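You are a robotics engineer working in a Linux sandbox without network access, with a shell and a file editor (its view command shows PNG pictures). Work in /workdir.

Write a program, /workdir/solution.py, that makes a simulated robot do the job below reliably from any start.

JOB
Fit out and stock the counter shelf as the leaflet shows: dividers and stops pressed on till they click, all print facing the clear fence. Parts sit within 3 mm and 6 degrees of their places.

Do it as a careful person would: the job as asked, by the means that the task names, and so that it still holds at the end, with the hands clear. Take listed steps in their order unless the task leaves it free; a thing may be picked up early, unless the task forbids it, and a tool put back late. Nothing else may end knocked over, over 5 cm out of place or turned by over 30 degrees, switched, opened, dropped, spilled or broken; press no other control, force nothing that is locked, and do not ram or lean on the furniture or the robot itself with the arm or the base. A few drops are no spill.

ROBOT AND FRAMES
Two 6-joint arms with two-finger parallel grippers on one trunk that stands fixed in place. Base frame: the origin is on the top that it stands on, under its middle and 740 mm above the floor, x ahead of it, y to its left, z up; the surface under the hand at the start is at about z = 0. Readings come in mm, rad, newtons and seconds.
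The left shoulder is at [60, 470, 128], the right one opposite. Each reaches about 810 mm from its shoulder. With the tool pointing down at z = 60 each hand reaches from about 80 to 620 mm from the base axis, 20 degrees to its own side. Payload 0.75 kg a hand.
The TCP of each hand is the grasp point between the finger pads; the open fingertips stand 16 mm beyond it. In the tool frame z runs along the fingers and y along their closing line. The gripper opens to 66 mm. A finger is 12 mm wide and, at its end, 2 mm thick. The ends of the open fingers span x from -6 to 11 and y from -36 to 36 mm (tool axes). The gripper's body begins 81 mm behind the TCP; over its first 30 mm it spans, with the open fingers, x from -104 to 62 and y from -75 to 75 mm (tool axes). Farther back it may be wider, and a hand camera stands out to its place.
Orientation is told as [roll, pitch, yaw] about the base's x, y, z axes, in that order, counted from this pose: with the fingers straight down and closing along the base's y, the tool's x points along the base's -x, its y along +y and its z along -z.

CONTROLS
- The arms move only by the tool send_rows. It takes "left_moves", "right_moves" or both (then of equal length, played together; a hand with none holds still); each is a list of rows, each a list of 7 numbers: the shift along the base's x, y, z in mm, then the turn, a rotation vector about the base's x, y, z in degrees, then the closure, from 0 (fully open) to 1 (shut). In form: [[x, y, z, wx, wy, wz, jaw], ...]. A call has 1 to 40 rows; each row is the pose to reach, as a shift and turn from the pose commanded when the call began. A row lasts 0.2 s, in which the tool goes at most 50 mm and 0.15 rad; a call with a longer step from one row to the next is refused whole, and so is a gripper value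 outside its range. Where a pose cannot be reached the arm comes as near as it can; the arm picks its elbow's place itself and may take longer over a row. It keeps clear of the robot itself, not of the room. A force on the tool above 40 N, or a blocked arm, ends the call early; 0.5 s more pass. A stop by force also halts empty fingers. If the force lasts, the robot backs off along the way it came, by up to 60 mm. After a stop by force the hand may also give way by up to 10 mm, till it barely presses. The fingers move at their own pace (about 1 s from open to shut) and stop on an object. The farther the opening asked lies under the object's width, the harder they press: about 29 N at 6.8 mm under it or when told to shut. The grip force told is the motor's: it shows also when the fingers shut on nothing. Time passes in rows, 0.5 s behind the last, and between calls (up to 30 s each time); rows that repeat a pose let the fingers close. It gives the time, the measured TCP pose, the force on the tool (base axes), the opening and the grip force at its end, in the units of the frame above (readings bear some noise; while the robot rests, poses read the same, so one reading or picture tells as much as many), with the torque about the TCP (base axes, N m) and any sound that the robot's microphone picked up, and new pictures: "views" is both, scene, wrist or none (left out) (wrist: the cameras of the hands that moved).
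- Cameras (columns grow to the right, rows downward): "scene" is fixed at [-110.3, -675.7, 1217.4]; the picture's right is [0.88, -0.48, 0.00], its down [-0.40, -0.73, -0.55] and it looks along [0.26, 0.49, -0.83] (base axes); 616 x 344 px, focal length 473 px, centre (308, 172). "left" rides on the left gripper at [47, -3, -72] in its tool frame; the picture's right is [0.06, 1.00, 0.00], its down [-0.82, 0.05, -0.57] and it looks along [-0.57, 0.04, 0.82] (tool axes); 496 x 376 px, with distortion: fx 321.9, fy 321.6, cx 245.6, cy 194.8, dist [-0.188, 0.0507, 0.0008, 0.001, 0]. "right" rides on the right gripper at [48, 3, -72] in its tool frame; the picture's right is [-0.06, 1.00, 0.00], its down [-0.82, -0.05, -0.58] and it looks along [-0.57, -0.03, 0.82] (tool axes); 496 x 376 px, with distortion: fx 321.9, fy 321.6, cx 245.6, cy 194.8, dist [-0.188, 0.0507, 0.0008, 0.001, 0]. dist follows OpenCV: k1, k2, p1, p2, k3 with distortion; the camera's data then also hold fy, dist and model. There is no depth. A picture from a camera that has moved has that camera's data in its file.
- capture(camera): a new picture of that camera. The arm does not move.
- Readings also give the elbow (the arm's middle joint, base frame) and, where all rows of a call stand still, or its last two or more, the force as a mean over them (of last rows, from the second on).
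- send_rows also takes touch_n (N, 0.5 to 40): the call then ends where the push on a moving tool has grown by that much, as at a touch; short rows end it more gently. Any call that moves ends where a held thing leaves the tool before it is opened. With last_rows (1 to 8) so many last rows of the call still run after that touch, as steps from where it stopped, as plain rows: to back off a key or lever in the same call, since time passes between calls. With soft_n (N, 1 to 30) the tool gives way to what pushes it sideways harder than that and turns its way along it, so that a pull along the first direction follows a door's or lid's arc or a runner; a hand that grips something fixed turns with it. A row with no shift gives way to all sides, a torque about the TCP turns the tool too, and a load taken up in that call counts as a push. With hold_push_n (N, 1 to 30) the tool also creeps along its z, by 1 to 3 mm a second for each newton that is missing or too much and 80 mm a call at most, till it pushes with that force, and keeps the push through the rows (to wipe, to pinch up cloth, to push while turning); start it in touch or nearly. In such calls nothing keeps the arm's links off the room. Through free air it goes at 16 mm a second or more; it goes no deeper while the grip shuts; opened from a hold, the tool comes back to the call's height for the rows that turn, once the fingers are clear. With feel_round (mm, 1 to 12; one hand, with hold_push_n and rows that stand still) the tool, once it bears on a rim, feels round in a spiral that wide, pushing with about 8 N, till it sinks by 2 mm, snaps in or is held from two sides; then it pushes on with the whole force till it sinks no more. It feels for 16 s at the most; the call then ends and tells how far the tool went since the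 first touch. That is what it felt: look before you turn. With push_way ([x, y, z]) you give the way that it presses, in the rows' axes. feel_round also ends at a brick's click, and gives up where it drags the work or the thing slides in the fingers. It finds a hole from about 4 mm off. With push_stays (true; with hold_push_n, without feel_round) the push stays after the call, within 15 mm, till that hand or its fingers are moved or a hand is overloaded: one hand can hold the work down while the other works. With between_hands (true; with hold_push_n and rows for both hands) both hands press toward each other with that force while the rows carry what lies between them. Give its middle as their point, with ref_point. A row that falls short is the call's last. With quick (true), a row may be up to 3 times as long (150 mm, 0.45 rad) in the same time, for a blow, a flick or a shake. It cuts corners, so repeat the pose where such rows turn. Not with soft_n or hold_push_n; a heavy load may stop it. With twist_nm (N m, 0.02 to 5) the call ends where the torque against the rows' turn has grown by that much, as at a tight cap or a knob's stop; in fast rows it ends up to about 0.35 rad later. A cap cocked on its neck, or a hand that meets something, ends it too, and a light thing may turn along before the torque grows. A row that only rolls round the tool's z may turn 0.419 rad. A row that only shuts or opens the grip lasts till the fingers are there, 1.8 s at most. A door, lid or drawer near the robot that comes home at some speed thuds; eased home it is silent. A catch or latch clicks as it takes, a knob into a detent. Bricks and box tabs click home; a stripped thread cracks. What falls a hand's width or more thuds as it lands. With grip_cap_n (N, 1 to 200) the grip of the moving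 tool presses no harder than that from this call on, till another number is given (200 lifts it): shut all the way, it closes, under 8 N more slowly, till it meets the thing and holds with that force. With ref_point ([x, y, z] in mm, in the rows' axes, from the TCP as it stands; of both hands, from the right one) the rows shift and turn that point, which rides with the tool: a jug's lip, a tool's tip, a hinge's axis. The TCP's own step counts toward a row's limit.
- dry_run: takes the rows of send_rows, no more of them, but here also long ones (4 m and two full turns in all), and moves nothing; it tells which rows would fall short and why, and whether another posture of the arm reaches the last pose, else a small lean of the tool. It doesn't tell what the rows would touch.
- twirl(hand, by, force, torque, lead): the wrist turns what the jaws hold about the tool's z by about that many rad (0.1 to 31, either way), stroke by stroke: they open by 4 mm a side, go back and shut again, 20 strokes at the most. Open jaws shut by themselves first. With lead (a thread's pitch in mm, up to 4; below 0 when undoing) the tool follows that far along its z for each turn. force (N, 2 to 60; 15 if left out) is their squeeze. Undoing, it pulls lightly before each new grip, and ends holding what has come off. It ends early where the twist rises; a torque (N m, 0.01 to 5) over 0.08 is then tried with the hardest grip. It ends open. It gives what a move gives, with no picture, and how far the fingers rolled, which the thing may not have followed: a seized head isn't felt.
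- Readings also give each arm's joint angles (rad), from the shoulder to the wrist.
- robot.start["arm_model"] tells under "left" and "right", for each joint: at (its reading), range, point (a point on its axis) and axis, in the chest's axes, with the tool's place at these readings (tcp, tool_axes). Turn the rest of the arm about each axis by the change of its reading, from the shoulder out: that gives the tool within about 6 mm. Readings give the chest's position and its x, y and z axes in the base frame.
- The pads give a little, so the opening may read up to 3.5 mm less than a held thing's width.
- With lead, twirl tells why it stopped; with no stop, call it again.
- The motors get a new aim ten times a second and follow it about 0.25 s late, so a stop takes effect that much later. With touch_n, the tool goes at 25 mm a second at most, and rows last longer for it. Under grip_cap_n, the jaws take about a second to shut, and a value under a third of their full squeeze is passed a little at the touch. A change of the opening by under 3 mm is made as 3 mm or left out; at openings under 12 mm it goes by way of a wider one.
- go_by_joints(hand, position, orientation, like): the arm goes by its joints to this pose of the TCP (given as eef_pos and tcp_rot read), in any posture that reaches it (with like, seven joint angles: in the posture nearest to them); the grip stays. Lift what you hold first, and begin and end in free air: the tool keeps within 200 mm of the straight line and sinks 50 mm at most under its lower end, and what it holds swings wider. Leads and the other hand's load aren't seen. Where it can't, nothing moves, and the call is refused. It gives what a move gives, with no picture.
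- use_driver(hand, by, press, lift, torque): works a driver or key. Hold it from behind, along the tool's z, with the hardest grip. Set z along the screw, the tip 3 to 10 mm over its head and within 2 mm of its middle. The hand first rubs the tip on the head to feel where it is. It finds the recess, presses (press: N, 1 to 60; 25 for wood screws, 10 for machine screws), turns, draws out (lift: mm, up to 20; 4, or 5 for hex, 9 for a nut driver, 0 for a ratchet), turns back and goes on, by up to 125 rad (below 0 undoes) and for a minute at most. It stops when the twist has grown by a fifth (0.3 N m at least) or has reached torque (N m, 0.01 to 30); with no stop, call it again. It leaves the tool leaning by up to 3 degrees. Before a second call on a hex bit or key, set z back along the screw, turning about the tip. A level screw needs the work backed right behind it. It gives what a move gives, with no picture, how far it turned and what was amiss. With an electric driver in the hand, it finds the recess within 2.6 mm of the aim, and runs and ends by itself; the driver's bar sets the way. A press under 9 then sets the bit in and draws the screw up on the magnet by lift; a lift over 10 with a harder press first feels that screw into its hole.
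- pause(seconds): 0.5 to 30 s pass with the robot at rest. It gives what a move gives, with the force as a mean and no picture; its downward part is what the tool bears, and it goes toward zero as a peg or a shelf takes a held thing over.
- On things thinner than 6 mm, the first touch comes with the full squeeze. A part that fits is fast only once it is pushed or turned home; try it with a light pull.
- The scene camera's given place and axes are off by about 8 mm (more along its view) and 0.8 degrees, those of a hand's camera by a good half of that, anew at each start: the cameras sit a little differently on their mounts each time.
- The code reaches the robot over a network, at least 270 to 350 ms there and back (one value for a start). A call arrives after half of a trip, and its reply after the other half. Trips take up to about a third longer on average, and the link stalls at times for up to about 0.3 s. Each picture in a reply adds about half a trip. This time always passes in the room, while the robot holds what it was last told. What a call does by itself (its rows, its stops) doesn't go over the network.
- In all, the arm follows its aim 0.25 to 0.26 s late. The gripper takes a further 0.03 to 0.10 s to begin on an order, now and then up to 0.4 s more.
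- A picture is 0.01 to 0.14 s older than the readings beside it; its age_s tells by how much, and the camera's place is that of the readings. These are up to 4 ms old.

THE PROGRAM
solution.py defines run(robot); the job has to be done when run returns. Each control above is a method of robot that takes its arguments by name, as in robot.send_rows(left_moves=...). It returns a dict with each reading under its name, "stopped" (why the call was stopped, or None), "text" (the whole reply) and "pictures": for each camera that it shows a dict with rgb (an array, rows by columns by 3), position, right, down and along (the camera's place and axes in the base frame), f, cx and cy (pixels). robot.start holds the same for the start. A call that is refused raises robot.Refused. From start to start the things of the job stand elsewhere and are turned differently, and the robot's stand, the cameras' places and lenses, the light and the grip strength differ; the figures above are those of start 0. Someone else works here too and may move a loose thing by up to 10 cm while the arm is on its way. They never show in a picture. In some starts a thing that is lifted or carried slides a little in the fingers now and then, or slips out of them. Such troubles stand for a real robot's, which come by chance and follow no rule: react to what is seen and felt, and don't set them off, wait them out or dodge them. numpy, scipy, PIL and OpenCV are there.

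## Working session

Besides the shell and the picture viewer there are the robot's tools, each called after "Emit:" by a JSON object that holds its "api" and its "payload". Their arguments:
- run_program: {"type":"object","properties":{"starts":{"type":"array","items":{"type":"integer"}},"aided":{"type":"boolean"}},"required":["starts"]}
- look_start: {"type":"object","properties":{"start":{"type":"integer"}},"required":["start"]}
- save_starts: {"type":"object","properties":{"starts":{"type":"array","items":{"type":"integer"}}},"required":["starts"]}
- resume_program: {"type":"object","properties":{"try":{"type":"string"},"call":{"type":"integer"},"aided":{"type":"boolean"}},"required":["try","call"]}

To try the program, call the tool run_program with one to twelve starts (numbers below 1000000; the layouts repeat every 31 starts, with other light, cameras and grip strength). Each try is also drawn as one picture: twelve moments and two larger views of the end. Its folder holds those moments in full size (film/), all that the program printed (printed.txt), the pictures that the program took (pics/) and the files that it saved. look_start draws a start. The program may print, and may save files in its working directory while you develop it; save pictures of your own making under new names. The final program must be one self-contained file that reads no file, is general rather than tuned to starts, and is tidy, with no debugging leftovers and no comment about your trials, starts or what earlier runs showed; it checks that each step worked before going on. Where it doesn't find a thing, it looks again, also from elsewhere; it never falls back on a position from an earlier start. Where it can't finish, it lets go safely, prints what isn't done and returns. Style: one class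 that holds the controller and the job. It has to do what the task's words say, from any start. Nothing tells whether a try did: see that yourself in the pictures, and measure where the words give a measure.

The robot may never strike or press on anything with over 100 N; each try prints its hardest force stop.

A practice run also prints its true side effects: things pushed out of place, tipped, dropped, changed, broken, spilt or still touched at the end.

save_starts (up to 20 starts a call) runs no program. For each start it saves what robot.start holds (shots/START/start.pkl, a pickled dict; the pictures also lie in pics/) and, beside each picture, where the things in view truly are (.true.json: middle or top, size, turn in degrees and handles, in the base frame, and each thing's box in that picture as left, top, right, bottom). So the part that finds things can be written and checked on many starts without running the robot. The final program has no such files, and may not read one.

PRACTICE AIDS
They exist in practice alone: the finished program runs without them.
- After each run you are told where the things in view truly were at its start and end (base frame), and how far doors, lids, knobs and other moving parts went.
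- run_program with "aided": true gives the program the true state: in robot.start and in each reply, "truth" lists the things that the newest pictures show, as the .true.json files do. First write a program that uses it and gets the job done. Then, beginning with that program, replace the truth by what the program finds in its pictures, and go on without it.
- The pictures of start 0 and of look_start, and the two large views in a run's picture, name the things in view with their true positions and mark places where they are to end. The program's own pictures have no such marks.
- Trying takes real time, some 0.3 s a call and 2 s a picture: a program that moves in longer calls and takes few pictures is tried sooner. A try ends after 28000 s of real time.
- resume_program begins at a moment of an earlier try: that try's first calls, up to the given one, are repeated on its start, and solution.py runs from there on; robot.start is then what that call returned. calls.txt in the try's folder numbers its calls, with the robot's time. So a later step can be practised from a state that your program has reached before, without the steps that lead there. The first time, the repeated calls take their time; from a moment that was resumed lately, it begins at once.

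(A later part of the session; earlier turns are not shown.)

```bash
cd /workdir && ls && wc -l src/* && cat dig.sh && ./dig.sh 051 | head -150
```

```text
acc.py
base.py
build.py
bundle.py
data.py
dev
dig.sh
dry_d.pkl
e.py
e1.py
e2.py
e3.py
e4.py
e5.py
e6.py
e7.py
e8.py
e9.py
ed.py
faces.pkl
h1.py
h2.py
meas.pkl
mk.sh
mont.py
o0.txt
o1.txt
off.py
p1.pkl
p1.py
p2.pkl
panels.pkl
pf.pkl
pf2.pkl
pics
pk.py
q1.py
q2.py
q3.py
q4.py
q5.py
q6.py
q7.py
r1.py
r10.py
r11.py
r2.py
r3.py
r4.py
r5.py
r6.py
r7.py
r8.py
r9.py
runs
s1.py
s2.py
s3.py
s4.py
s5.py
s6.py
s7.py
shelf_fit.py
shelfposes.pkl
shots
solution.py
src
src_027
src_034
src_035
src_040
src_048
start0
t1.py
t10.py
t11.py
t12.py
t13.py
t14.py
t15.py
t16.py
t17.py
t18.py
t19.py
t2.py
t20.py
t21.py
t22.py
t3.py
t4.py
t5.py
t6.py
t7.py
t8.py
t9.py
tr.py
track.pkl
u1.py
u2.py
u3.py
u4.py
u5.py
v
var1.py
view.py
vis.py
vis0.py
w1.py
w2.py
w3.py
w4.py
w5.py
x1.py
x2.py
x3.py
x4.py
x5.py
y1.py
y2.py
y3.py
y4.py
z1.py
z2.py
z3.py
z4.py
z5.py
z6.py
z7.py
z8.py
   235 src/a_geom.py
   158 src/b_shapes.py
   205 src/c_vision.py
   206 src/c_wsearch.py
   131 src/c_xhunt.py
   188 src/d_paths.py
   263 src/d_plan.py
   396 src/e_control.py
   532 src/f_job.py
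  2314 total
#!/bin/bash
# dig.sh RUN : digest
for d in /workdir/runs/$1*; do echo "## $(basename $d): $(grep -E '^plan' $d/say.txt | sed -E 's/plan\(([a-z]{2})[a-z]*\) -> way\(([0-9]+)\.[0-9] (.).*(meet|spot).*/\1:\3\2\4/; s/plan\(([a-z]{2})[a-z]*\) -> way\(([0-9]+)\.[0-9] (.).*/\1:\3\2/; s/meet/H/; s/spot/S/' | tr '\n' ' ')"
grep -E "TROUBLE|FAILED|END|Error|-> False|send .* False|hunt|DROP|pop" $d/say.txt | grep -v "search_again" | sed 's/^ *//; s/  */ /g; s/; the commanded pose is now the measured one//; s/np.float64//g; s/\.0,/,/g; s/\.0]/]/g' | cut -c1-${3:-150} | uniq | head -${2:-25}; done
## 051_start117: st:l8H st:l8H st:r8H di:l20H di:l20H di:l0 di:l0 fe:r10 bl:r0 re:r0 gr:l62S gr:l0 gr:l0 he:r0 
refit stop v72l 0.39/199 [-0.1 2. 3.4] [-3.7 0. 0.9] FAILED
enter(right [ 89 -32 18] 0) -> False
push_home(right [ 89 -32 18] ) -> False
refit green v139l 0.25/93 [-0.3 -0. -1.8] [ 0.5 -0.1 0. ] FAILED
refit green v139l 0.26/92 [-0.4 -0.4 -1.9] [ 0.4 -0.2 -0. ] FAILED
refit green v139l 0.28/122 [-1. -2.3 -0.9] [ 4.3 -3.7 -0.9] FAILED
refit green v140l 0.18/128 [-2.8 11.4 -1.2] [ 0.1 0.2 -5.2] FAILED
TROUBLE the green is not where it was
register(view141 shelf) -> False 0.00/0
hunt hunt141.pkl green [389.2 179.5 0. ] 26s [([401, 181, 34], 0, (0.62), 559), ([401, 181, 34], 0, (0.62), 559), ([384, 150, 33], 2, (0.26), 491)] TR
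push_home(right [ 0 67 18] ) -> False
enter(right [ 0 67 18] 1) -> False
END {} 786 181 1501.0 472 MB
## 051_start118: st:l8H st:l8H st:r8H di:r18 di:l20H di:l20H di:l3 di:l0 fe:r10 bl:r0 re:r0 gr:r3 he:r0 
send left False stopped in row 5 (left hand): the held thing left the tool thud [-0.2 0.1 -0.1] #316
TROUBLE the left hand has not got through
register(view80 shelf) -> False 0.00/0
hunt hunt80.pkl divider [349.9 141.3 0. ] 21s [([347, 138, 30], 0, (0.67), 697), ([80, 57, 58], 97, (0.24), 209), ([199, 174, 60], 36, (0.17), 248)] T
enter(right [ 0 67 18] 0) -> False
END {} 772 164 1397.5 473 MB
## 051_start119: st:r8H st:l8H st:l8H di:l0 di:l8S di:r0 di:l8S di:r0 di:l0 fe:r10 gr:r2 bl:r0 re:r0 he:r0 
END {} 806 162 1385.0 476 MB
## 051_start120: st:l8H st:l9H st:r10H di:l20H di:l20H di:l5 di:l0 fe:r10 gr:r0 bl:r0 re:r0 he:r0 
enter(right [ 0 67 18] 0) -> False
push_home(right [ 0 67 18] ) -> False
enter(right [ 0 67 18] -1) -> False
push_home(right [ 0 68 18] ) -> False
END {} 817 175 1426.8 476 MB
## 051_start121: st:l2S st:l8H st:l8H st:l8H di:l5 di:l8 di:l0 di:l0 fe:r16 gr:r0 re:r0 bl:l3 he:r6 re:r0 
send right False None None [-0.2 -0.1 -3.1] OOR #382
enter(right [ 0 67 18] 0) -> False
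sits_right(red [ 89 -32 18] ) -> False [ 0.6 2.6 -0.5] true [ 89.9 -29.5 56. ] yaw 1 tilt 0
sits_right(red [ 89 -32 18] ) -> False [0.6 2.8 0.2] true [ 89.9 -29.5 56. ] yaw 1 tilt 0
register(view165 red) -> False 0.27/99
push_home(right [ 89 -32 18] ) -> False
END {} 869 176 1473.5 472 MB
## 051_start122: st:l9H st:l8H st:l8H di:l20H di:l0 di:l0 di:l0 fe:r10 fe:l11 bl:r0 re:r3 gr:r22S gr:l0 gr:l5 he:r10 
enter(right [89 1 18] 0) -> False
send right False stopped in row 3 (right hand): the force on the tool passed its limit at 55 N (the readings are from after the stop) None [-1.5 -0.4 
TROUBLE the fingers missed the fence
send left False None None [-1.3 2.5 -2.7] OOR #809
TROUBLE the left hand has not got through
refit header v152r 0.38/51 [-0.1 -0.4 0. ] [-0.5 0.1 -0. ] FAILED
enter(right [ 0 67 18] 0) -> False
enter(right [ 0 67 18] 1) -> False
END {} 926 170 1488.0 473 MB
## 051_start123: st:l10H st:l8H st:l19H di:l13S di:r5 di:l0 di:l0 di:l0 fe:r26S fe:r14H fe:l5 gr:r8S gr:l0 gr:r8S bl:r21H re:r11S gr:l0 re:l3 he:r0 
send right False stopped in row 7 (right hand): the held thing left the tool None [-0.6 -0.2 -1.7] #605
TROUBLE the right hand has not got through
register(view101 shelf) -> False 0.76/38
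hunt hunt101.pkl fence [369.9 -47.2 0. ] 34s [([405, -103, 19], 1, (0.41), 665), ([405, -103, 19], 1, (0.41), 665), ([406, -103, 19], 2, (0.42), 665)]
refit green v119l 0.25/70 [-4. 5.3 0.8] [ 0.1 -0.1 5.2] FAILED
TROUBLE the green is not where it was
hunt hunt120.pkl green [330.4 -31.1 0. ] 32s [([389, -75, 36], 0, (0.74), 537), ([389, -75, 36], 0, (0.74), 537), ([389, -74, 36], 0, (0.74), 537)] TR
refit blue v133r 0.26/50 [-0. 2.2 -1.1] [-1.3 -0. 0. ] FAILED
refit blue v133r 0.30/50 [-0.1 2.4 -2.1] [-1.9 -0. -0.1] FAILED
enter(right [ 0 67 18] 0) -> False
END {} 962 186 1663.6 472 MB
## 051_start124: st:l8H st:l8H st:l9H di:l20H di:l20H di:l0 di:l0 fe:r10 bl:r0 gr:r0 re:r0 re:r5 he:r0 
refit divider v87r 0.34/222 [-6.7 -0.1 5. ] [ 0.2 -3. 0.3] FAILED
send right False None None [-0.2 -0.1 -0.8] OOR #676
TROUBLE the right hand has not got through
END {} 776 158 1354.2 471 MB
## 051_start125: st:l8H st:l9H st:l13H st:l10H di:l0 di:l20H di:l0 di:l0 fe:r10 bl:r0 re:r9S re:l0 gr:r6 he:r0 
send left False stopped in row 3 (left hand): the force on the tool passed its limit at 41 N (the readings are from after the stop) None [-2.1 -3. 7.1
TROUBLE the fingers missed the stop
END {} 982 163 1500.6 472 MB
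## 051_start126: st:l9H st:r24S st:l8H st:r24S st:l8H di:r11 di:r0 di:r5 di:r0 di:l8S di:r0 fe:r10 gr:r0 bl:r0 re:r0 he:r0 
send right False None None [1.1 0.4 3.3] OOR #408
TROUBLE the right hand has not got through
register(view135 shelf) -> False 0.36/692
push_home(right [ 89 -32 18] ) -> False
END {} 885 164 1489.5 471 MB
## 051_start127: st:r8H st:l8H st:l8H di:l0 di:l8S di:r0 di:l0 di:l0 fe:r10 gr:r0 bl:r0 re:r0 he:r18 
refit green v113r 0.38/56 [ 0.4 0.1 -2.2] [ 0.2 0.6 -0.4] FAILED
enter(right [ 0 67 18] 0) -> False
enter(right [ 0 67 18] 1) -> False
END {} 766 165 1458.2 475 MB
## 051_start129: st:l8H st:l8H st:l8H st:l8H st:l8H st:l8H st:l8H st:l8H st:l8H st:l8H st:l8H st:l8H 
TROUBLE the fingers missed the stop
END {'stop': 3, 'divider': 4, 'fence': 1, 'green': 1, 'blue': 1, 'red': 1, 'header': 1} 274 84 540.2 469 MB
```

```bash
cd /workdir && cat src/f_job.py
```

```text
    # ------------------------------------------------------------ planning

    def doubt(self, hand, T):
        """The added cost of a tool pose near those at which something has gone wrong or had to be set down."""
        return DOUBT * sum(other is hand and norm(difference(T, at) * POSE_WEIGHTS) < 30 for other, at in self.setbacks)

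    def holds(self, thing, poses, grasps, rise=RISE, hands=None, releasing=False):
        """The holds (hand, grasp, pose on the shelf) in which a hand can come down at these poses, easiest first."""
        solids, found, tight = np.array(self.solids(thing)), [], 0
        for grasp, hand, T in itertools.product(grasps, hands or self.hands, poses):
            q = reaching_joints(hand.arm, T @ grasp.pose, grasp.width + RELEASE if releasing else grasp.opening, solids, rise)
            if q is not None and (not cramped(hand.arm, q) or (tight < 16 and self.permits(hand, q))):
                found.append(Record(hand=hand, grasp=grasp, seat=inverse(self.shelf.pose) @ T,
                                    cost=grasp.cost + strain(q) + self.doubt(hand, T @ grasp.pose)))
                tight += cramped(hand.arm, q)
        return by_cost(found)

    def beginnings(self, thing, grasps=grasps_at):
        T = self.pose_of(thing)
        held = [Record(hand=hand, grasp=hand.grasp, cost=0.0) for hand in self.hands if hand.held is thing]
        return held or self.holds(thing, [T], grasps(thing.kind, T))

    def endings(self, thing, seat):
        kind, rise = thing.kind, HOLDS[thing.kind].hover
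        goals = [self.shelf.pose @ seat @ way for way in EITHER_WAY[:2 - (kind in PRINTED)]]
        found = [hold for hand in self.hands if hand.held is thing and fit_to_insert(kind, hand.grasp)
                 for hold in self.holds(thing, goals, [hand.grasp], rise, [hand], True)]
        grasps = [grasp for grasp in STANDING_GRASPS[kind] if fit_to_insert(kind, grasp)]
        return by_cost(found + self.holds(thing, goals, grasps, rise, None, True))

    def bare_spots(self, thing, rest, gap):
        """Poses on the bare table at which the thing can be in this rest, with this gap to all others."""
        cells = plan_cells((60, -540), (560, 330), 0, 6)
        bare = cv2.morphologyEx(np.uint8(bare_table(self.views, cells) > .55), cv2.MORPH_CLOSE, np.ones((3, 3)))
        room = 6 * cv2.distanceTransform(np.pad(bare, 1), cv2.DIST_L2, 3)[1:-1, 1:-1]
        spots = cells[::5, ::5][room[::5, ::5] > 12 + .6 * norm(SHAPES[thing.kind].high[:2])]
        solids = np.array(self.solids() if gap > 50 else self.solids(thing))
        for spot in sorted(spots, key=lambda spot: norm(spot[:2] - (280, 0))):
            for degrees in range(0, 360, 30):
                T = on_table(*spot[:2], degrees) @ rest
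                if clearance(solids_of(thing.kind, T), solids, gap + 1) > gap:
                    yield T

    def relay(self, thing, firsts, takers, cost, gap=18):
        """The way to a spot on the table where one of the takers (holds), if any are named, can take the thing up."""
        solids = np.array(self.solids(thing))

        def serves(hold, T, room):
            q = reaching_joints(hold.hand.arm, T @ hold.grasp.pose, hold.grasp.opening, solids, room=room)
            return q is not None and not (cramped(hold.hand.arm, q) or strain(q) or self.doubt(hold.hand, T @ hold.grasp.pose))

        if firsts and not (takers and thing.kind in PANELS):
            for T in itertools.islice(self.bare_spots(thing, firsts[0].grasp.rest, gap), 900):
                rest = next((taker.grasp.cost + taker.cost for taker in takers[:8] if serves(taker, T, 8)), None)
                for first in firsts[:8] if rest is not None or not takers else ():
                    if serves(first, T, 6):
                        return make_way(thing, cost + first.cost + (rest or 0), first, spot=T)
        return make_way(thing)

    def meetings(self, thing, giver, taker):
        return (T for T in meeting_poses(thing.kind, giver, taker, np.array(self.solids(thing)))
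                if not self.doubt(giver.hand, T @ giver.grasp.pose))

    def passing(self, thing, firsts, lasts, limit):
        """The cheapest way from one hand to the other that costs less than the limit."""
        pairs = [(first, last) for first, last in itertools.product(firsts, lasts)
                 if first.hand is not last.hand and DETOUR + first.cost + last.cost < limit]
        pairs.sort(key=lambda pair: pair[0].cost + pair[1].cost)
        for first, last in itertools.islice((pair for pair in pairs[:40000] if can_share(*pair)), 30):
            if next(self.meetings(thing, first, last), None) is not None:
                return make_way(thing, DETOUR + first.cost + last.cost, first, last)
        return make_way(thing)

    def best_way(self, thing, firsts, lasts):
        """The cheapest way from a first hold to a last: direct, by a spot on the table, or from hand to hand."""
        way = cheapest(make_way(thing, first.cost + last.cost, first, last)
                       for first, last in itertools.product(firsts, lasts)
                       if first.hand is last.hand and first.grasp is last.grasp)
        if firsts and stands(firsts[0].grasp.rest) and DETOUR + firsts[0].cost + lasts[0].cost < way.cost:
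            way = cheapest([way, self.relay(thing, firsts, lasts, DETOUR)])
        return cheapest([way, self.passing(thing, [first for first in firsts if first.grasp.square], lasts, way.cost)])

    def detours(self, thing, firsts, lasts):
        """Ways that only prepare the next step: for the other hand to take the thing, or to make room round it."""
        T = self.pose_of(thing)
        if firsts:
            other = self.other(firsts[0].hand)
            takers = [Record(hand=other, grasp=grasp, cost=grasp.cost, seat=None)
                      for grasp in grasps_at(thing.kind, firsts[0].grasp.rest)]
            yield self.relay(thing, firsts, takers, HARD + lasts[0].cost)
            backs = [last for last in lasts if last.hand is not other][:60]
            way = self.passing(thing, firsts[:120], [t for t in takers if any(can_share(t, last) for last in backs)], np.inf)
            yield make_way(thing, way.cost + HARD + lasts[0].cost, way.first, way.last)
        if any(hand.held for hand in self.hands):
            return
        for blocker in self.things:
            if blocker is not thing and blocker.kind in PLACES and blocker.base is None and not blocker.lost:
                if norm(blocker.pose[:2, 3] - T[:2, 3]) < 240:
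                    blocker.lost = True
                    cost = self.best_way(thing, self.beginnings(thing), lasts).cost
                    blocker.lost = False
                    if cost < HARD:
                        yield self.relay(blocker, self.beginnings(blocker), [], 1.5 * DETOUR + cost, 75)
        if not firsts:
            yield self.relay(thing, self.beginnings(thing, skewed_grasps), lasts, HARD)

    def next_of(self, kind):
        """The parts of this kind that come next: one in a hand, else any that sit badly, else all loose ones."""
        loose = [thing for thing in self.things if thing.kind == kind and not thing.lost and not thing.home]
        held = [hand.held for hand in self.hands if hand.held]
        return held or [thing for thing in loose if lowest(solids_of(kind, self.pose_of(thing))) > DECK - 6] or loose

    def plan(self, kind):
        """The best next move for a part of this kind, beginning with the seat that is hardest to reach."""
        things = self.next_of(kind)
        require(things, f'a {kind} was not found')
        require(not self.shelf.lost, 'the shelf was not found')
        if way := self.shelf_shift():
            return way
        if things[0].kind not in self.lacking():
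            return self.way_aside(things[0])
        kind = things[0].kind
        if not things[0].print_known:
            self.read_print(things[0])
        choices = [lasts for seat in self.free_seats(kind) if (lasts := self.endings(things[0], seat))]
        require(choices, f'no hand reaches the place of the {kind}')
        lasts = min(choices, key=lambda lasts: (lasts[0].cost > DETOUR, len(lasts)))
        way, starts = make_way(None), sorted(((thing, self.beginnings(thing)) for thing in things), key=lambda s: -len(s[1]))
        for thing, firsts in starts:
            if way.cost > DETOUR + lasts[0].cost:
                way = cheapest([way, self.best_way(thing, firsts, lasts)])
        if way.cost > HARD + lasts[0].cost:
            way = cheapest([way, *self.detours(*starts[0], lasts)])
        if way.first is None and things[0].base is None:
            self.lose(things[CHANCE.integers(len(things))])
        require(way.first, f'there is no way to bring the {kind} to its place')
        return way

    def way_aside(self, thing):
        """The way for a held thing to a free spot on the table or, for a panel, back into its holder if it can."""
        firsts = self.beginnings(thing)
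        for way in EITHER_WAY if thing.kind in PANELS else ():
            rack = self.holder.pose @ RACKED[thing.kind] @ way
            if cheapest(self.holds(thing, [rack], [firsts[0].grasp], RISE, [firsts[0].hand], True)).cost < DOUBT:
                return make_way(thing, 0.0, firsts[0], spot=rack)
        way = cheapest(self.relay(thing, firsts, [], 1 / gap, gap) for gap in (75, 18))
        require(way.first, f'there is no room to set the {thing.kind} down')
        return way

    def seats_cost(self, shelf):
        """How hard the hardest of the free seats is to reach with the shelf at this pose."""
        solids = np.array([*self.fixtures, *shelf @ self.shape_of(self.shelf).solids])

        def cost_of(kind, seat):
            cost = 2 * HARD
            for grasp, hand in itertools.product(STANDING_GRASPS[kind], self.hands):
                if grasp.cost < cost and fit_to_insert(kind, grasp):
                    q = reaching_joints(hand.arm, shelf @ seat @ grasp.pose, grasp.width + RELEASE, solids, HOLDS[kind].hover)
                    cost = cost if q is None else min(cost, grasp.cost + strain(q))
            return cost

        return max(cost_of(kind, seat) for kind in PLACES for seat in self.free_seats(kind))

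    def shelf_shift(self):
        """The way to slide the shelf a little, held by a rail, if one of its seats is all but out of reach."""
        if any(hand.held for hand in self.hands) or any(thing.home for thing in self.things) or self.unslid[2:]:
            return None
        cost, solids = self.seats_cost(self.shelf.pose), np.array(self.solids(self.shelf))
        spots = [[*self.unslid, self.shelf.pose][0] @ shift(*apply(about('z', degrees), (part * SHELF_LEEWAY, 0, 0)))
                 for part in (1, .75, .5) for degrees in range(0, 360, 20) if cost > HARD / 2]
        way = cheapest(make_way(None, self.seats_cost(spot), spot=spot) for spot in spots
                       if clearance(spot @ self.shape_of(self.shelf).solids, solids) > 8)
        for hold in self.beginnings(self.shelf) if way.cost < cost - DOUBT else ():
            if reaching_joints(hold.hand.arm, way.spot @ hold.grasp.pose, hold.grasp.opening, solids) is not None:
                return make_way(self.shelf, way.cost, hold, spot=way.spot)
        return None

    # ------------------------------------------------------------ handling

    def grips(self, hand):
        return max(1.0, hand.grasp.width - 6) < hand.opening < hand.grasp.width + (4 if hand.grasp.square else 14)

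    def close_on(self, hand, thing, grasp):
        """Takes the open fingers to the thing, shuts them on it and tells its pose in the hand."""
        goal = self.pose_of(thing) @ grasp.pose
        require(self.glide(hand, goal, 8), f'the way to the {thing.kind} is blocked')
        self.settle(hand, goal, within=FAIR)
        T, hand.grasp = self.pose_of(thing), grasp
        in_hand = inverse(self.pose_of(hand)) @ T
        self.set_opening(hand, 0, grip_cap_n=GRIPS.get(thing.kind, 200))
        self.send(hand, [hand.aim] * 2)
        if not self.grips(hand):
            self.set_opening(hand, grasp.opening)
            require(False, f'the fingers missed the {thing.kind}')
        return pinched(in_hand, grasp) if grasp.square else in_hand

    def carry(self, hand, thing, in_hand):
        hand.held, hand.grasp, thing.base, thing.pose = thing, held_grasp(hand.grasp, in_hand), hand, in_hand

    def let_go(self, hand, way):
        """Opens the fingers a little and draws them back by this shift."""
        hand.held = None
        self.relax(hand)
        self.set_opening(hand, hand.grasp.width + RELEASE if hand.grasp.square else hand.grasp.opening)
        self.glide(hand, shift(*way) @ self.pose_of(hand))

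    def approach(self, hand, goal, height):
        """Begins an attempt at this tool pose: the other hand makes room, and this one comes to that height over it."""
        self.attempt = hand, goal
        self.park(self.other(hand))
        require(self.travel(hand, drawn_up(goal, height)), f'the {hand.name} hand has not got through')

    def take_hold(self, hand, thing, grasp):
        """Comes over the thing, looks at it from there till two looks agree, and grasps it."""
        self.approach(hand, self.pose_of(thing) @ grasp.pose, RISE)
        self.set_opening(hand, grasp.opening)
        self.expect(self.capture(hand), thing)
        for _ in range(3):
            goal = self.pose_of(thing) @ grasp.pose
            require(self.glide(hand, drawn_up(goal, .7 * RISE)), f'the {thing.kind} is out of reach')
            self.settle(hand, drawn_up(goal, .7 * RISE), within=FAIR)
            self.expect(self.capture(hand), thing)
            if norm(apply(self.pose_of(thing) @ grasp.pose, TIP) - apply(goal, TIP)) < 4:
                return self.close_on(hand, thing, grasp)
        self.lose(thing)
        raise RuntimeError(f'the looks at the {thing.kind} disagree')

    def pick_up(self, hand, thing, grasp):
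        thing.trail = [self.pose_of(thing)]
        self.carry(hand, thing, self.take_hold(hand, thing, grasp))
        require(self.glide(hand, shift(z=RISE) @ self.pose_of(hand), 8) and self.grips(hand),
                f'the {thing.kind} was not lifted')

    def slide_shelf(self, hand, grasp, spot):
        """Draws the shelf toward the spot by a rail, harder till it moves, and bears some of its weight meanwhile."""
        self.take_hold(hand, self.shelf, grasp)
        self.unslid.append(self.shelf.pose)
        start, way, gone, force = self.pose_of(hand), (spot - self.shelf.pose)[:3, 3] * (1, 1, 0), 0.0, 10
        for _ in range(30):
            q = nearest_joints(hand.arm, shift(*gone * unit(way)) @ start, hand.q, np.inf)
            push = force * unit(way) + 7 * UP
            if not self.send(hand, [q + hand.lead + push @ jacobian_at(hand.arm, q, TIP)[:3] / 1000 / STIFFNESS] * 2):
                break
            last, gone = gone, (self.pose_of(hand) - start)[:3, 3] @ unit(way)
< truncated lines 246-257 >
...for scale, tries in ((.25, 4), (1, 12), (3, 40))[len(views) > 1:]:
            if self.refit(views, thing, IN_HAND * (scale, 1, scale, 1, scale, 1), tries):
                break
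        hand.grasp = held_grasp(hand.grasp, thing.pose)

    def hand_over(self, giver, hold):
        thing, taker, grasp = giver.held, hold.hand, hold.grasp
        meeting = next(self.meetings(thing, Record(hand=giver, grasp=giver.grasp), hold), None)
        require(meeting is not None, f'the hands cannot meet at the {thing.kind}')
        self.approach(giver, meeting @ giver.grasp.pose, 0)
        self.look_at_load(giver, [self.capture(giver)])
        self.look_at_panel(giver)
        self.set_opening(taker, grasp.opening)
        spread = PANEL_EDGE_ON if thing.kind in PANELS else IN_OTHER_HAND
        for move, back in ((self.travel, 1.5 * RISE), (self.glide, .8 * RISE)):
            require(move(taker, self.pose_of(thing) @ grasp.pose @ shift(z=-back)), f'no path to the held {thing.kind}')
            require(self.refit([self.capture(taker)], thing, spread, 14), f'the held {thing.kind} is not seen')
        self.carry(taker, thing, self.close_on(taker, thing, grasp))
        self.let_go(giver, -RISE * self.pose_of(giver)[:3, 2])
        self.park(giver)

    def set_down(self, hand, spot):
        thing = hand.held
        self.approach(hand, spot @ inverse(thing.pose), RISE)
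        self.look_at_load(hand, [self.capture(hand)])
        for height in (6, -2):
            self.glide(hand, shift(z=height) @ spot @ inverse(thing.pose), 8)
        self.put(thing, shift(*(self.pose_of(thing) - spot)[:2, 3]) @ spot, None)
        self.let_go(hand, UP * RISE)
        self.setbacks.append(self.attempt)

    # ------------------------------------------------------------ fitting

    def over(self, hand, seat, height):
        """The tool's pose that holds its load this high over the seat."""
        return self.shelf.pose @ shift(z=height) @ seat @ inverse(hand.held.pose)

    def height_over(self, thing, seat):
        return (inverse(self.shelf.pose @ seat) @ self.pose_of(thing))[2, 3]

    def call_witness(self, hand, target, axis, earlier=()):
        """A view by the other hand along this axis of the load, also of the shelf if it can, unlike the earlier ones."""
        thing, T, shelf = hand.held, self.pose_of(hand.held), self.shape_of(self.shelf)
        round_load, round_shelf, load = self.solids(thing), self.solids(self.shelf), SHAPES[thing.kind]
        lower_part = shape_from(load.rows[load.points[:, 2] < 92], load.solids)

        def worth(view):
            in_line = .1 + abs(T[:3, axis] @ unit(view.pose[:3, 3] - target))
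            return (in_line ** 2 * view_worth(view, lower_part, T, round_load) * (100 + apart(view, earlier))
                    * (.2 + view_worth(view, shelf, self.shelf.pose, round_shelf)) ** .5)

        return self.look_at(target, worth)

    def call_witnesses(self, hand, seat, earlier):
        """Views of the load over its seat: onto its face and, as the tall header may lean, first along that."""
        axes, target = (0, 1) if hand.held.kind == 'header' else (1,), apply(self.shelf.pose @ seat, 15 * UP)
        return [view for axis in axes if (view := self.call_witness(hand, target, axis, earlier))]

    def look_at_panel(self, hand):
        """Measures a held panel face on, by the other hand: it sags and slides, and its own hand sees only its edge."""
        thing = hand.held
        middle = apply(self.pose_of(thing), SHAPES[thing.kind].middle)
        if thing.kind in PANELS and (witness := self.call_witness(hand, middle, 1)):
            self.register(witness, self.shelf)
            self.refit([witness], thing, PANEL_IN_HAND, 40)
            hand.grasp = held_grasp(hand.grasp, thing.pose)

    def measure(self, hand, witnesses):
        """Corrects the poses of the shelf and of the hand's load by its own view and those of any witnesses."""
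        own, items = self.capture(hand), (hand.held, self.shelf)
        if len(visible_samples(own, self.shape_of(self.shelf), self.shelf.pose, self.solids(self.shelf))) > 80:
            self.expect(own, self.shelf)
        elif witnesses and self.register(witnesses[-1], hand.held):
            self.expect(witnesses[-1], self.shelf)
        witnesses = [view for view in witnesses if self.register(view, self.shelf)]
        self.look_at_load(hand, [own, *witnesses])
        if witnesses:
            bodies = [Record(shape=self.shape_of(item), pose=self.pose_of(item), guess=self.pose_of(item), spread=spread,
                             blockers=self.solids(item)) for item, spread in zip(items, (IN_HAND, NEAR_GUESS))]
            fit_together(own, witnesses, bodies, self.pose_of(hand) @ shift(*TIP), FREE)
            for item, body in zip(items, bodies):
                self.put(item, body.pose, item.base)

    def press(self, hand, seat, force, sway=0.0):
        """Pushes the load straight down on its seat with this force; the wrist can sway it round a circle meanwhile."""
        q = solve_joints(hand.arm, self.over(hand, seat, self.height_over(hand.held, seat)), hand.q)
        q = hand.q if q is None else q
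        J = jacobian_at(hand.arm, q, hand.held.pose[:3, 3])
        aim = q + hand.lead - J[2] * force / 1000 / STIFFNESS
        circle = [sway * np.array([np.cos(t), np.sin(t)]) for t in np.linspace(0, 2 * np.pi, 11) if sway]
        swayed = [aim + np.r_[0, 0, 0, np.linalg.lstsq(J[:2, 3:5], point, rcond=.1)[0], 0] for point in circle]
        self.send(hand, [aim, *swayed, aim, aim])

    def enter(self, hand, seat, end):
        """Lowers the load into its place, feeling round for it. False if it stays on the rim.

        A panel can go in by the corner at one end first; that is then slid to the end of the slot.
        """
        thing, entry = hand.held, HOLDS[hand.held.kind].entry
        first, inside = tipped(thing.kind, seat, end, 4), entry - 3.5 - 4 * abs(end)
        self.glide(hand, self.over(hand, first, entry + 3), 6)
        self.settle(hand, self.over(hand, first, entry + 3), apply(thing.pose, (end * SHAPES[thing.kind].high[0], 0, 0)))
        self.glide(hand, self.over(hand, first, inside - .5), 3)
        for sway in (0, 2, 3.5):
            if self.height_over(thing, first) > inside:
                self.press(hand, first, 7, sway)
        entered = self.clicked or self.height_over(thing, first) < inside
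        if entered and end:
            self.glide(hand, self.over(hand, tipped(thing.kind, seat, end, -3), inside), 3)
            self.glide(hand, self.over(hand, seat @ shift(2 * end), entry - 9), 3)
        return entered

    def push_home(self, hand, seat, witnesses):
        """Presses harder and harder till the load clicks; one that has no catch is lowered till it stands."""
        if hand.held.kind in CLICKING:
            for force in (10, 16, 21, 26, 31, 36, 42, 48):
                if not self.clicked and hand.force[2] < 30:
                    self.press(hand, seat, force, 1.0 * (force > 30))
            return self.clicked
        for height in (*range(HOLDS[hand.held.kind].entry - 10, 3, -6), -2):
            if self.height_over(hand.held, seat) < height + 10:
                self.glide(hand, self.over(hand, seat, height), 4)
        self.measure(hand, [self.capture(view.hand) for view in witnesses[:1]])
        if hand.held.kind in PACK_SIZES and self.height_over(hand.held, seat) < 4:
            self.settle(hand, self.over(hand, seat, -.7), hand.held.pose[:3, 3], STANDING)
        return self.in_place(hand.held, seat)

    def in_place(self, thing, seat):
        T, (a, b, _) = inverse(self.shelf.pose @ seat) @ self.pose_of(thing), SHAPES[thing.kind].high
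        return (norm(T[:2, 3]) < (2.4 if thing.kind in PACK_SIZES else 4.5) and norm(turn_vector(T)) < .085
                and apply(T, rectangle(0, 0, a, b, 0))[:, 2].max() < (2.5 if thing.kind in CLICKING else 6))

    def sits_right(self, thing, seat, views):
        """Measures a part that has been let go on the shelf, and tells whether it's in its place."""
        self.put(thing, self.pose_of(thing), None)
        views = [view for view in views if view and self.register(view, self.shelf)]
        if views and not self.refit(views, thing, ON_SHELF):
            self.lose(thing)
            return False
        self.put(thing, self.pose_of(thing), self.shelf)
        thing.lost = False
        return self.in_place(thing, seat)

    def insert(self, hand, seat):
        thing, hold = hand.held, HOLDS[hand.held.kind]
        self.approach(hand, self.over(hand, seat, 0), hold.hover)
        self.measure(hand, [])
        self.look_at_panel(hand)
        if thing.kind in PACK_SIZES:
            self.glide(hand, self.over(hand, seat, hold.hover - 8))
            self.settle(hand, self.over(hand, seat, hold.hover - 8), thing.pose[:3, 3], FAIR)
        require(self.glide(hand, self.over(hand, seat, hold.entry + 9), 8), f'the place of the {thing.kind} is blocked')
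        witnesses, self.clicked = [], False
        for end, aside in PANEL_TRIES if thing.kind in PANELS else [(0, 0)] * 6:
            witnesses, aim = self.call_witnesses(hand, seat, witnesses), seat @ shift(y=aside)
            self.measure(hand, witnesses)
            if self.enter(hand, aim, end) and self.push_home(hand, aim, witnesses):
                break
            self.relax(hand)
            self.glide(hand, self.over(hand, seat, hold.entry + 7), 6)
        else:
            require(False, f'the {thing.kind} does not go home')
        left_at = inverse(self.shelf.pose) @ self.pose_of(thing)
        thing.base, thing.pose = self.shelf, shift(*(left_at - seat)[:2, 3]) @ seat if thing.kind in PACK_SIZES else seat
        self.let_go(hand, UP * RISE)
        thing.home = self.clicked or self.sits_right(thing, seat, [self.capture(each) for each in self.hands
                                                                   if each is hand or witnesses])
        require(thing.home, f'the {thing.kind} does not sit right')

    def review(self):
        """Looks over the printed parts, or over all if a catch was heard to let go."""
        popped, self.popped = self.popped, False
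        for thing in self.things:
            if thing.home and (popped or thing.kind in PRINTED):
                seat = min((place @ way for place in PLACES[thing.kind] for way in EITHER_WAY),
                           key=lambda T: norm(T - thing.pose))
                T, views = thing.pose, []
                for _ in range(2):
                    views.append(self.view_of(thing, views))
                    thing.base, thing.pose = self.shelf, T
                    if self.sits_right(thing, seat, views):
                        break
                else:
                    thing.home = False

    # ------------------------------------------------------------ the job

    def free_seats(self, kind):
        taken = [thing.pose[0, 3] for thing in self.things if thing.kind == kind and thing.home]
        return [seat for seat in PLACES[kind] if all(abs(seat[0, 3] - x) > 10 for x in taken)]

    def lacking(self):
        """The kinds of part that the first unfinished step of the leaflet still lacks."""
        return next(filter(None, ([kind for kind in step if self.free_seats(kind)] for step in STEPS)), [])

    def pick_cost(self, kind):
        return cheapest(hold for thing in self.next_of(kind) if thing.kind == kind for hold in self.beginnings(thing)).cost

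    def advance(self, kind):
        """Brings one part to its place, or a step nearer to that."""
        way = self.plan(kind)
        hand, thing = way.first.hand, way.thing
        if thing is self.shelf:
            return self.slide_shelf(hand, way.first.grasp, way.spot)
        if hand.held is None:
            self.pick_up(hand, thing, way.first.grasp)
        if way.spot is not None:
            return self.set_down(hand, way.spot)
        if way.last.hand is not hand:
            self.hand_over(hand, way.last)
        return way.last.seat is None or self.insert(way.last.hand, way.last.seat)

    def back_off(self):
        """After a trouble: notes what has left the fingers, and lifts the hands clear."""
        self.setbacks += [self.attempt] if self.attempt else []
        for hand in self.hands:
            if hand.held and not self.grips(hand):
                self.lose(hand.held)
                hand.held = None
            elif hand.held:
                hand.held.pose = inverse(hand.grasp.pose)
            if lowest(self.pose_of(hand) @ hand_solids(hand)) < FLOOR:
                self.relax(hand)
                self.glide(hand, shift(z=RISE) @ self.pose_of(hand))

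    def recover(self):
        """Backs off and looks for what is lost."""
        self.back_off()
        if any(thing.lost for thing in self.things if thing.kind in PANELS) and not self.inspect(self.holder):
            self.lose(self.holder)
        for thing in self.things:
            if thing.lost and (thing.kind not in PLACES or thing.kind in self.lacking()):
                self.search_again(thing)

    def fit_next(self):
        self.attempt, kinds = None, self.lacking()
        self.advance(min(kinds, key=self.pick_cost) if kinds[1:] else kinds[0])
        if self.popped or (kinds[0] in PRINTED and not any(self.free_seats(kind) for kind in kinds)):
            self.review()

    def put_down(self, hand):
        """Frees the hand of its load: at a good spot, or else where it is, once it has been lowered till it touches."""
        for _ in range(3):
            if hand.held and not self.succeeds(lambda: self.set_down(hand, self.way_aside(hand.held).spot)):
                self.succeeds(self.back_off)
        if hand.held:
            height = lowest(self.pose_of(hand) @ hand_solids(hand))
            self.glide(hand, shift(z=-height) @ self.pose_of(hand), 5, touch_n=8)
            self.put(hand.held, self.pose_of(hand.held), None)
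            self.let_go(hand, UP * RISE)

    def succeeds(self, action):
        try:
            action()
        except (RuntimeError, self.robot.Refused) as trouble:
            print(f'Trouble: {trouble}.')
            return False
        return True

    def work(self):
        patience, fitted = PATIENCE * self.succeeds(self.survey), 0
        while patience > 0 and self.lacking():
            patience -= 1
            if not self.succeeds(self.fit_next):
                self.succeeds(self.recover)
            if (count := sum(thing.home for thing in self.things)) > fitted:
                patience, fitted = PATIENCE, count
        for hand in self.hands:
            self.succeeds(lambda hand=hand: self.put_down(hand))
            self.succeeds(lambda hand=hand: self.park(hand))
        undone = [f'{count} x {kind}' for kind in PLACES if (count := len(self.free_seats(kind)))]
        print(f'Not done: {", ".join(undone)}.' if undone else 'The shelf is fitted out and stocked.')


def run(robot):
    ShelfFitter(robot).work()
```

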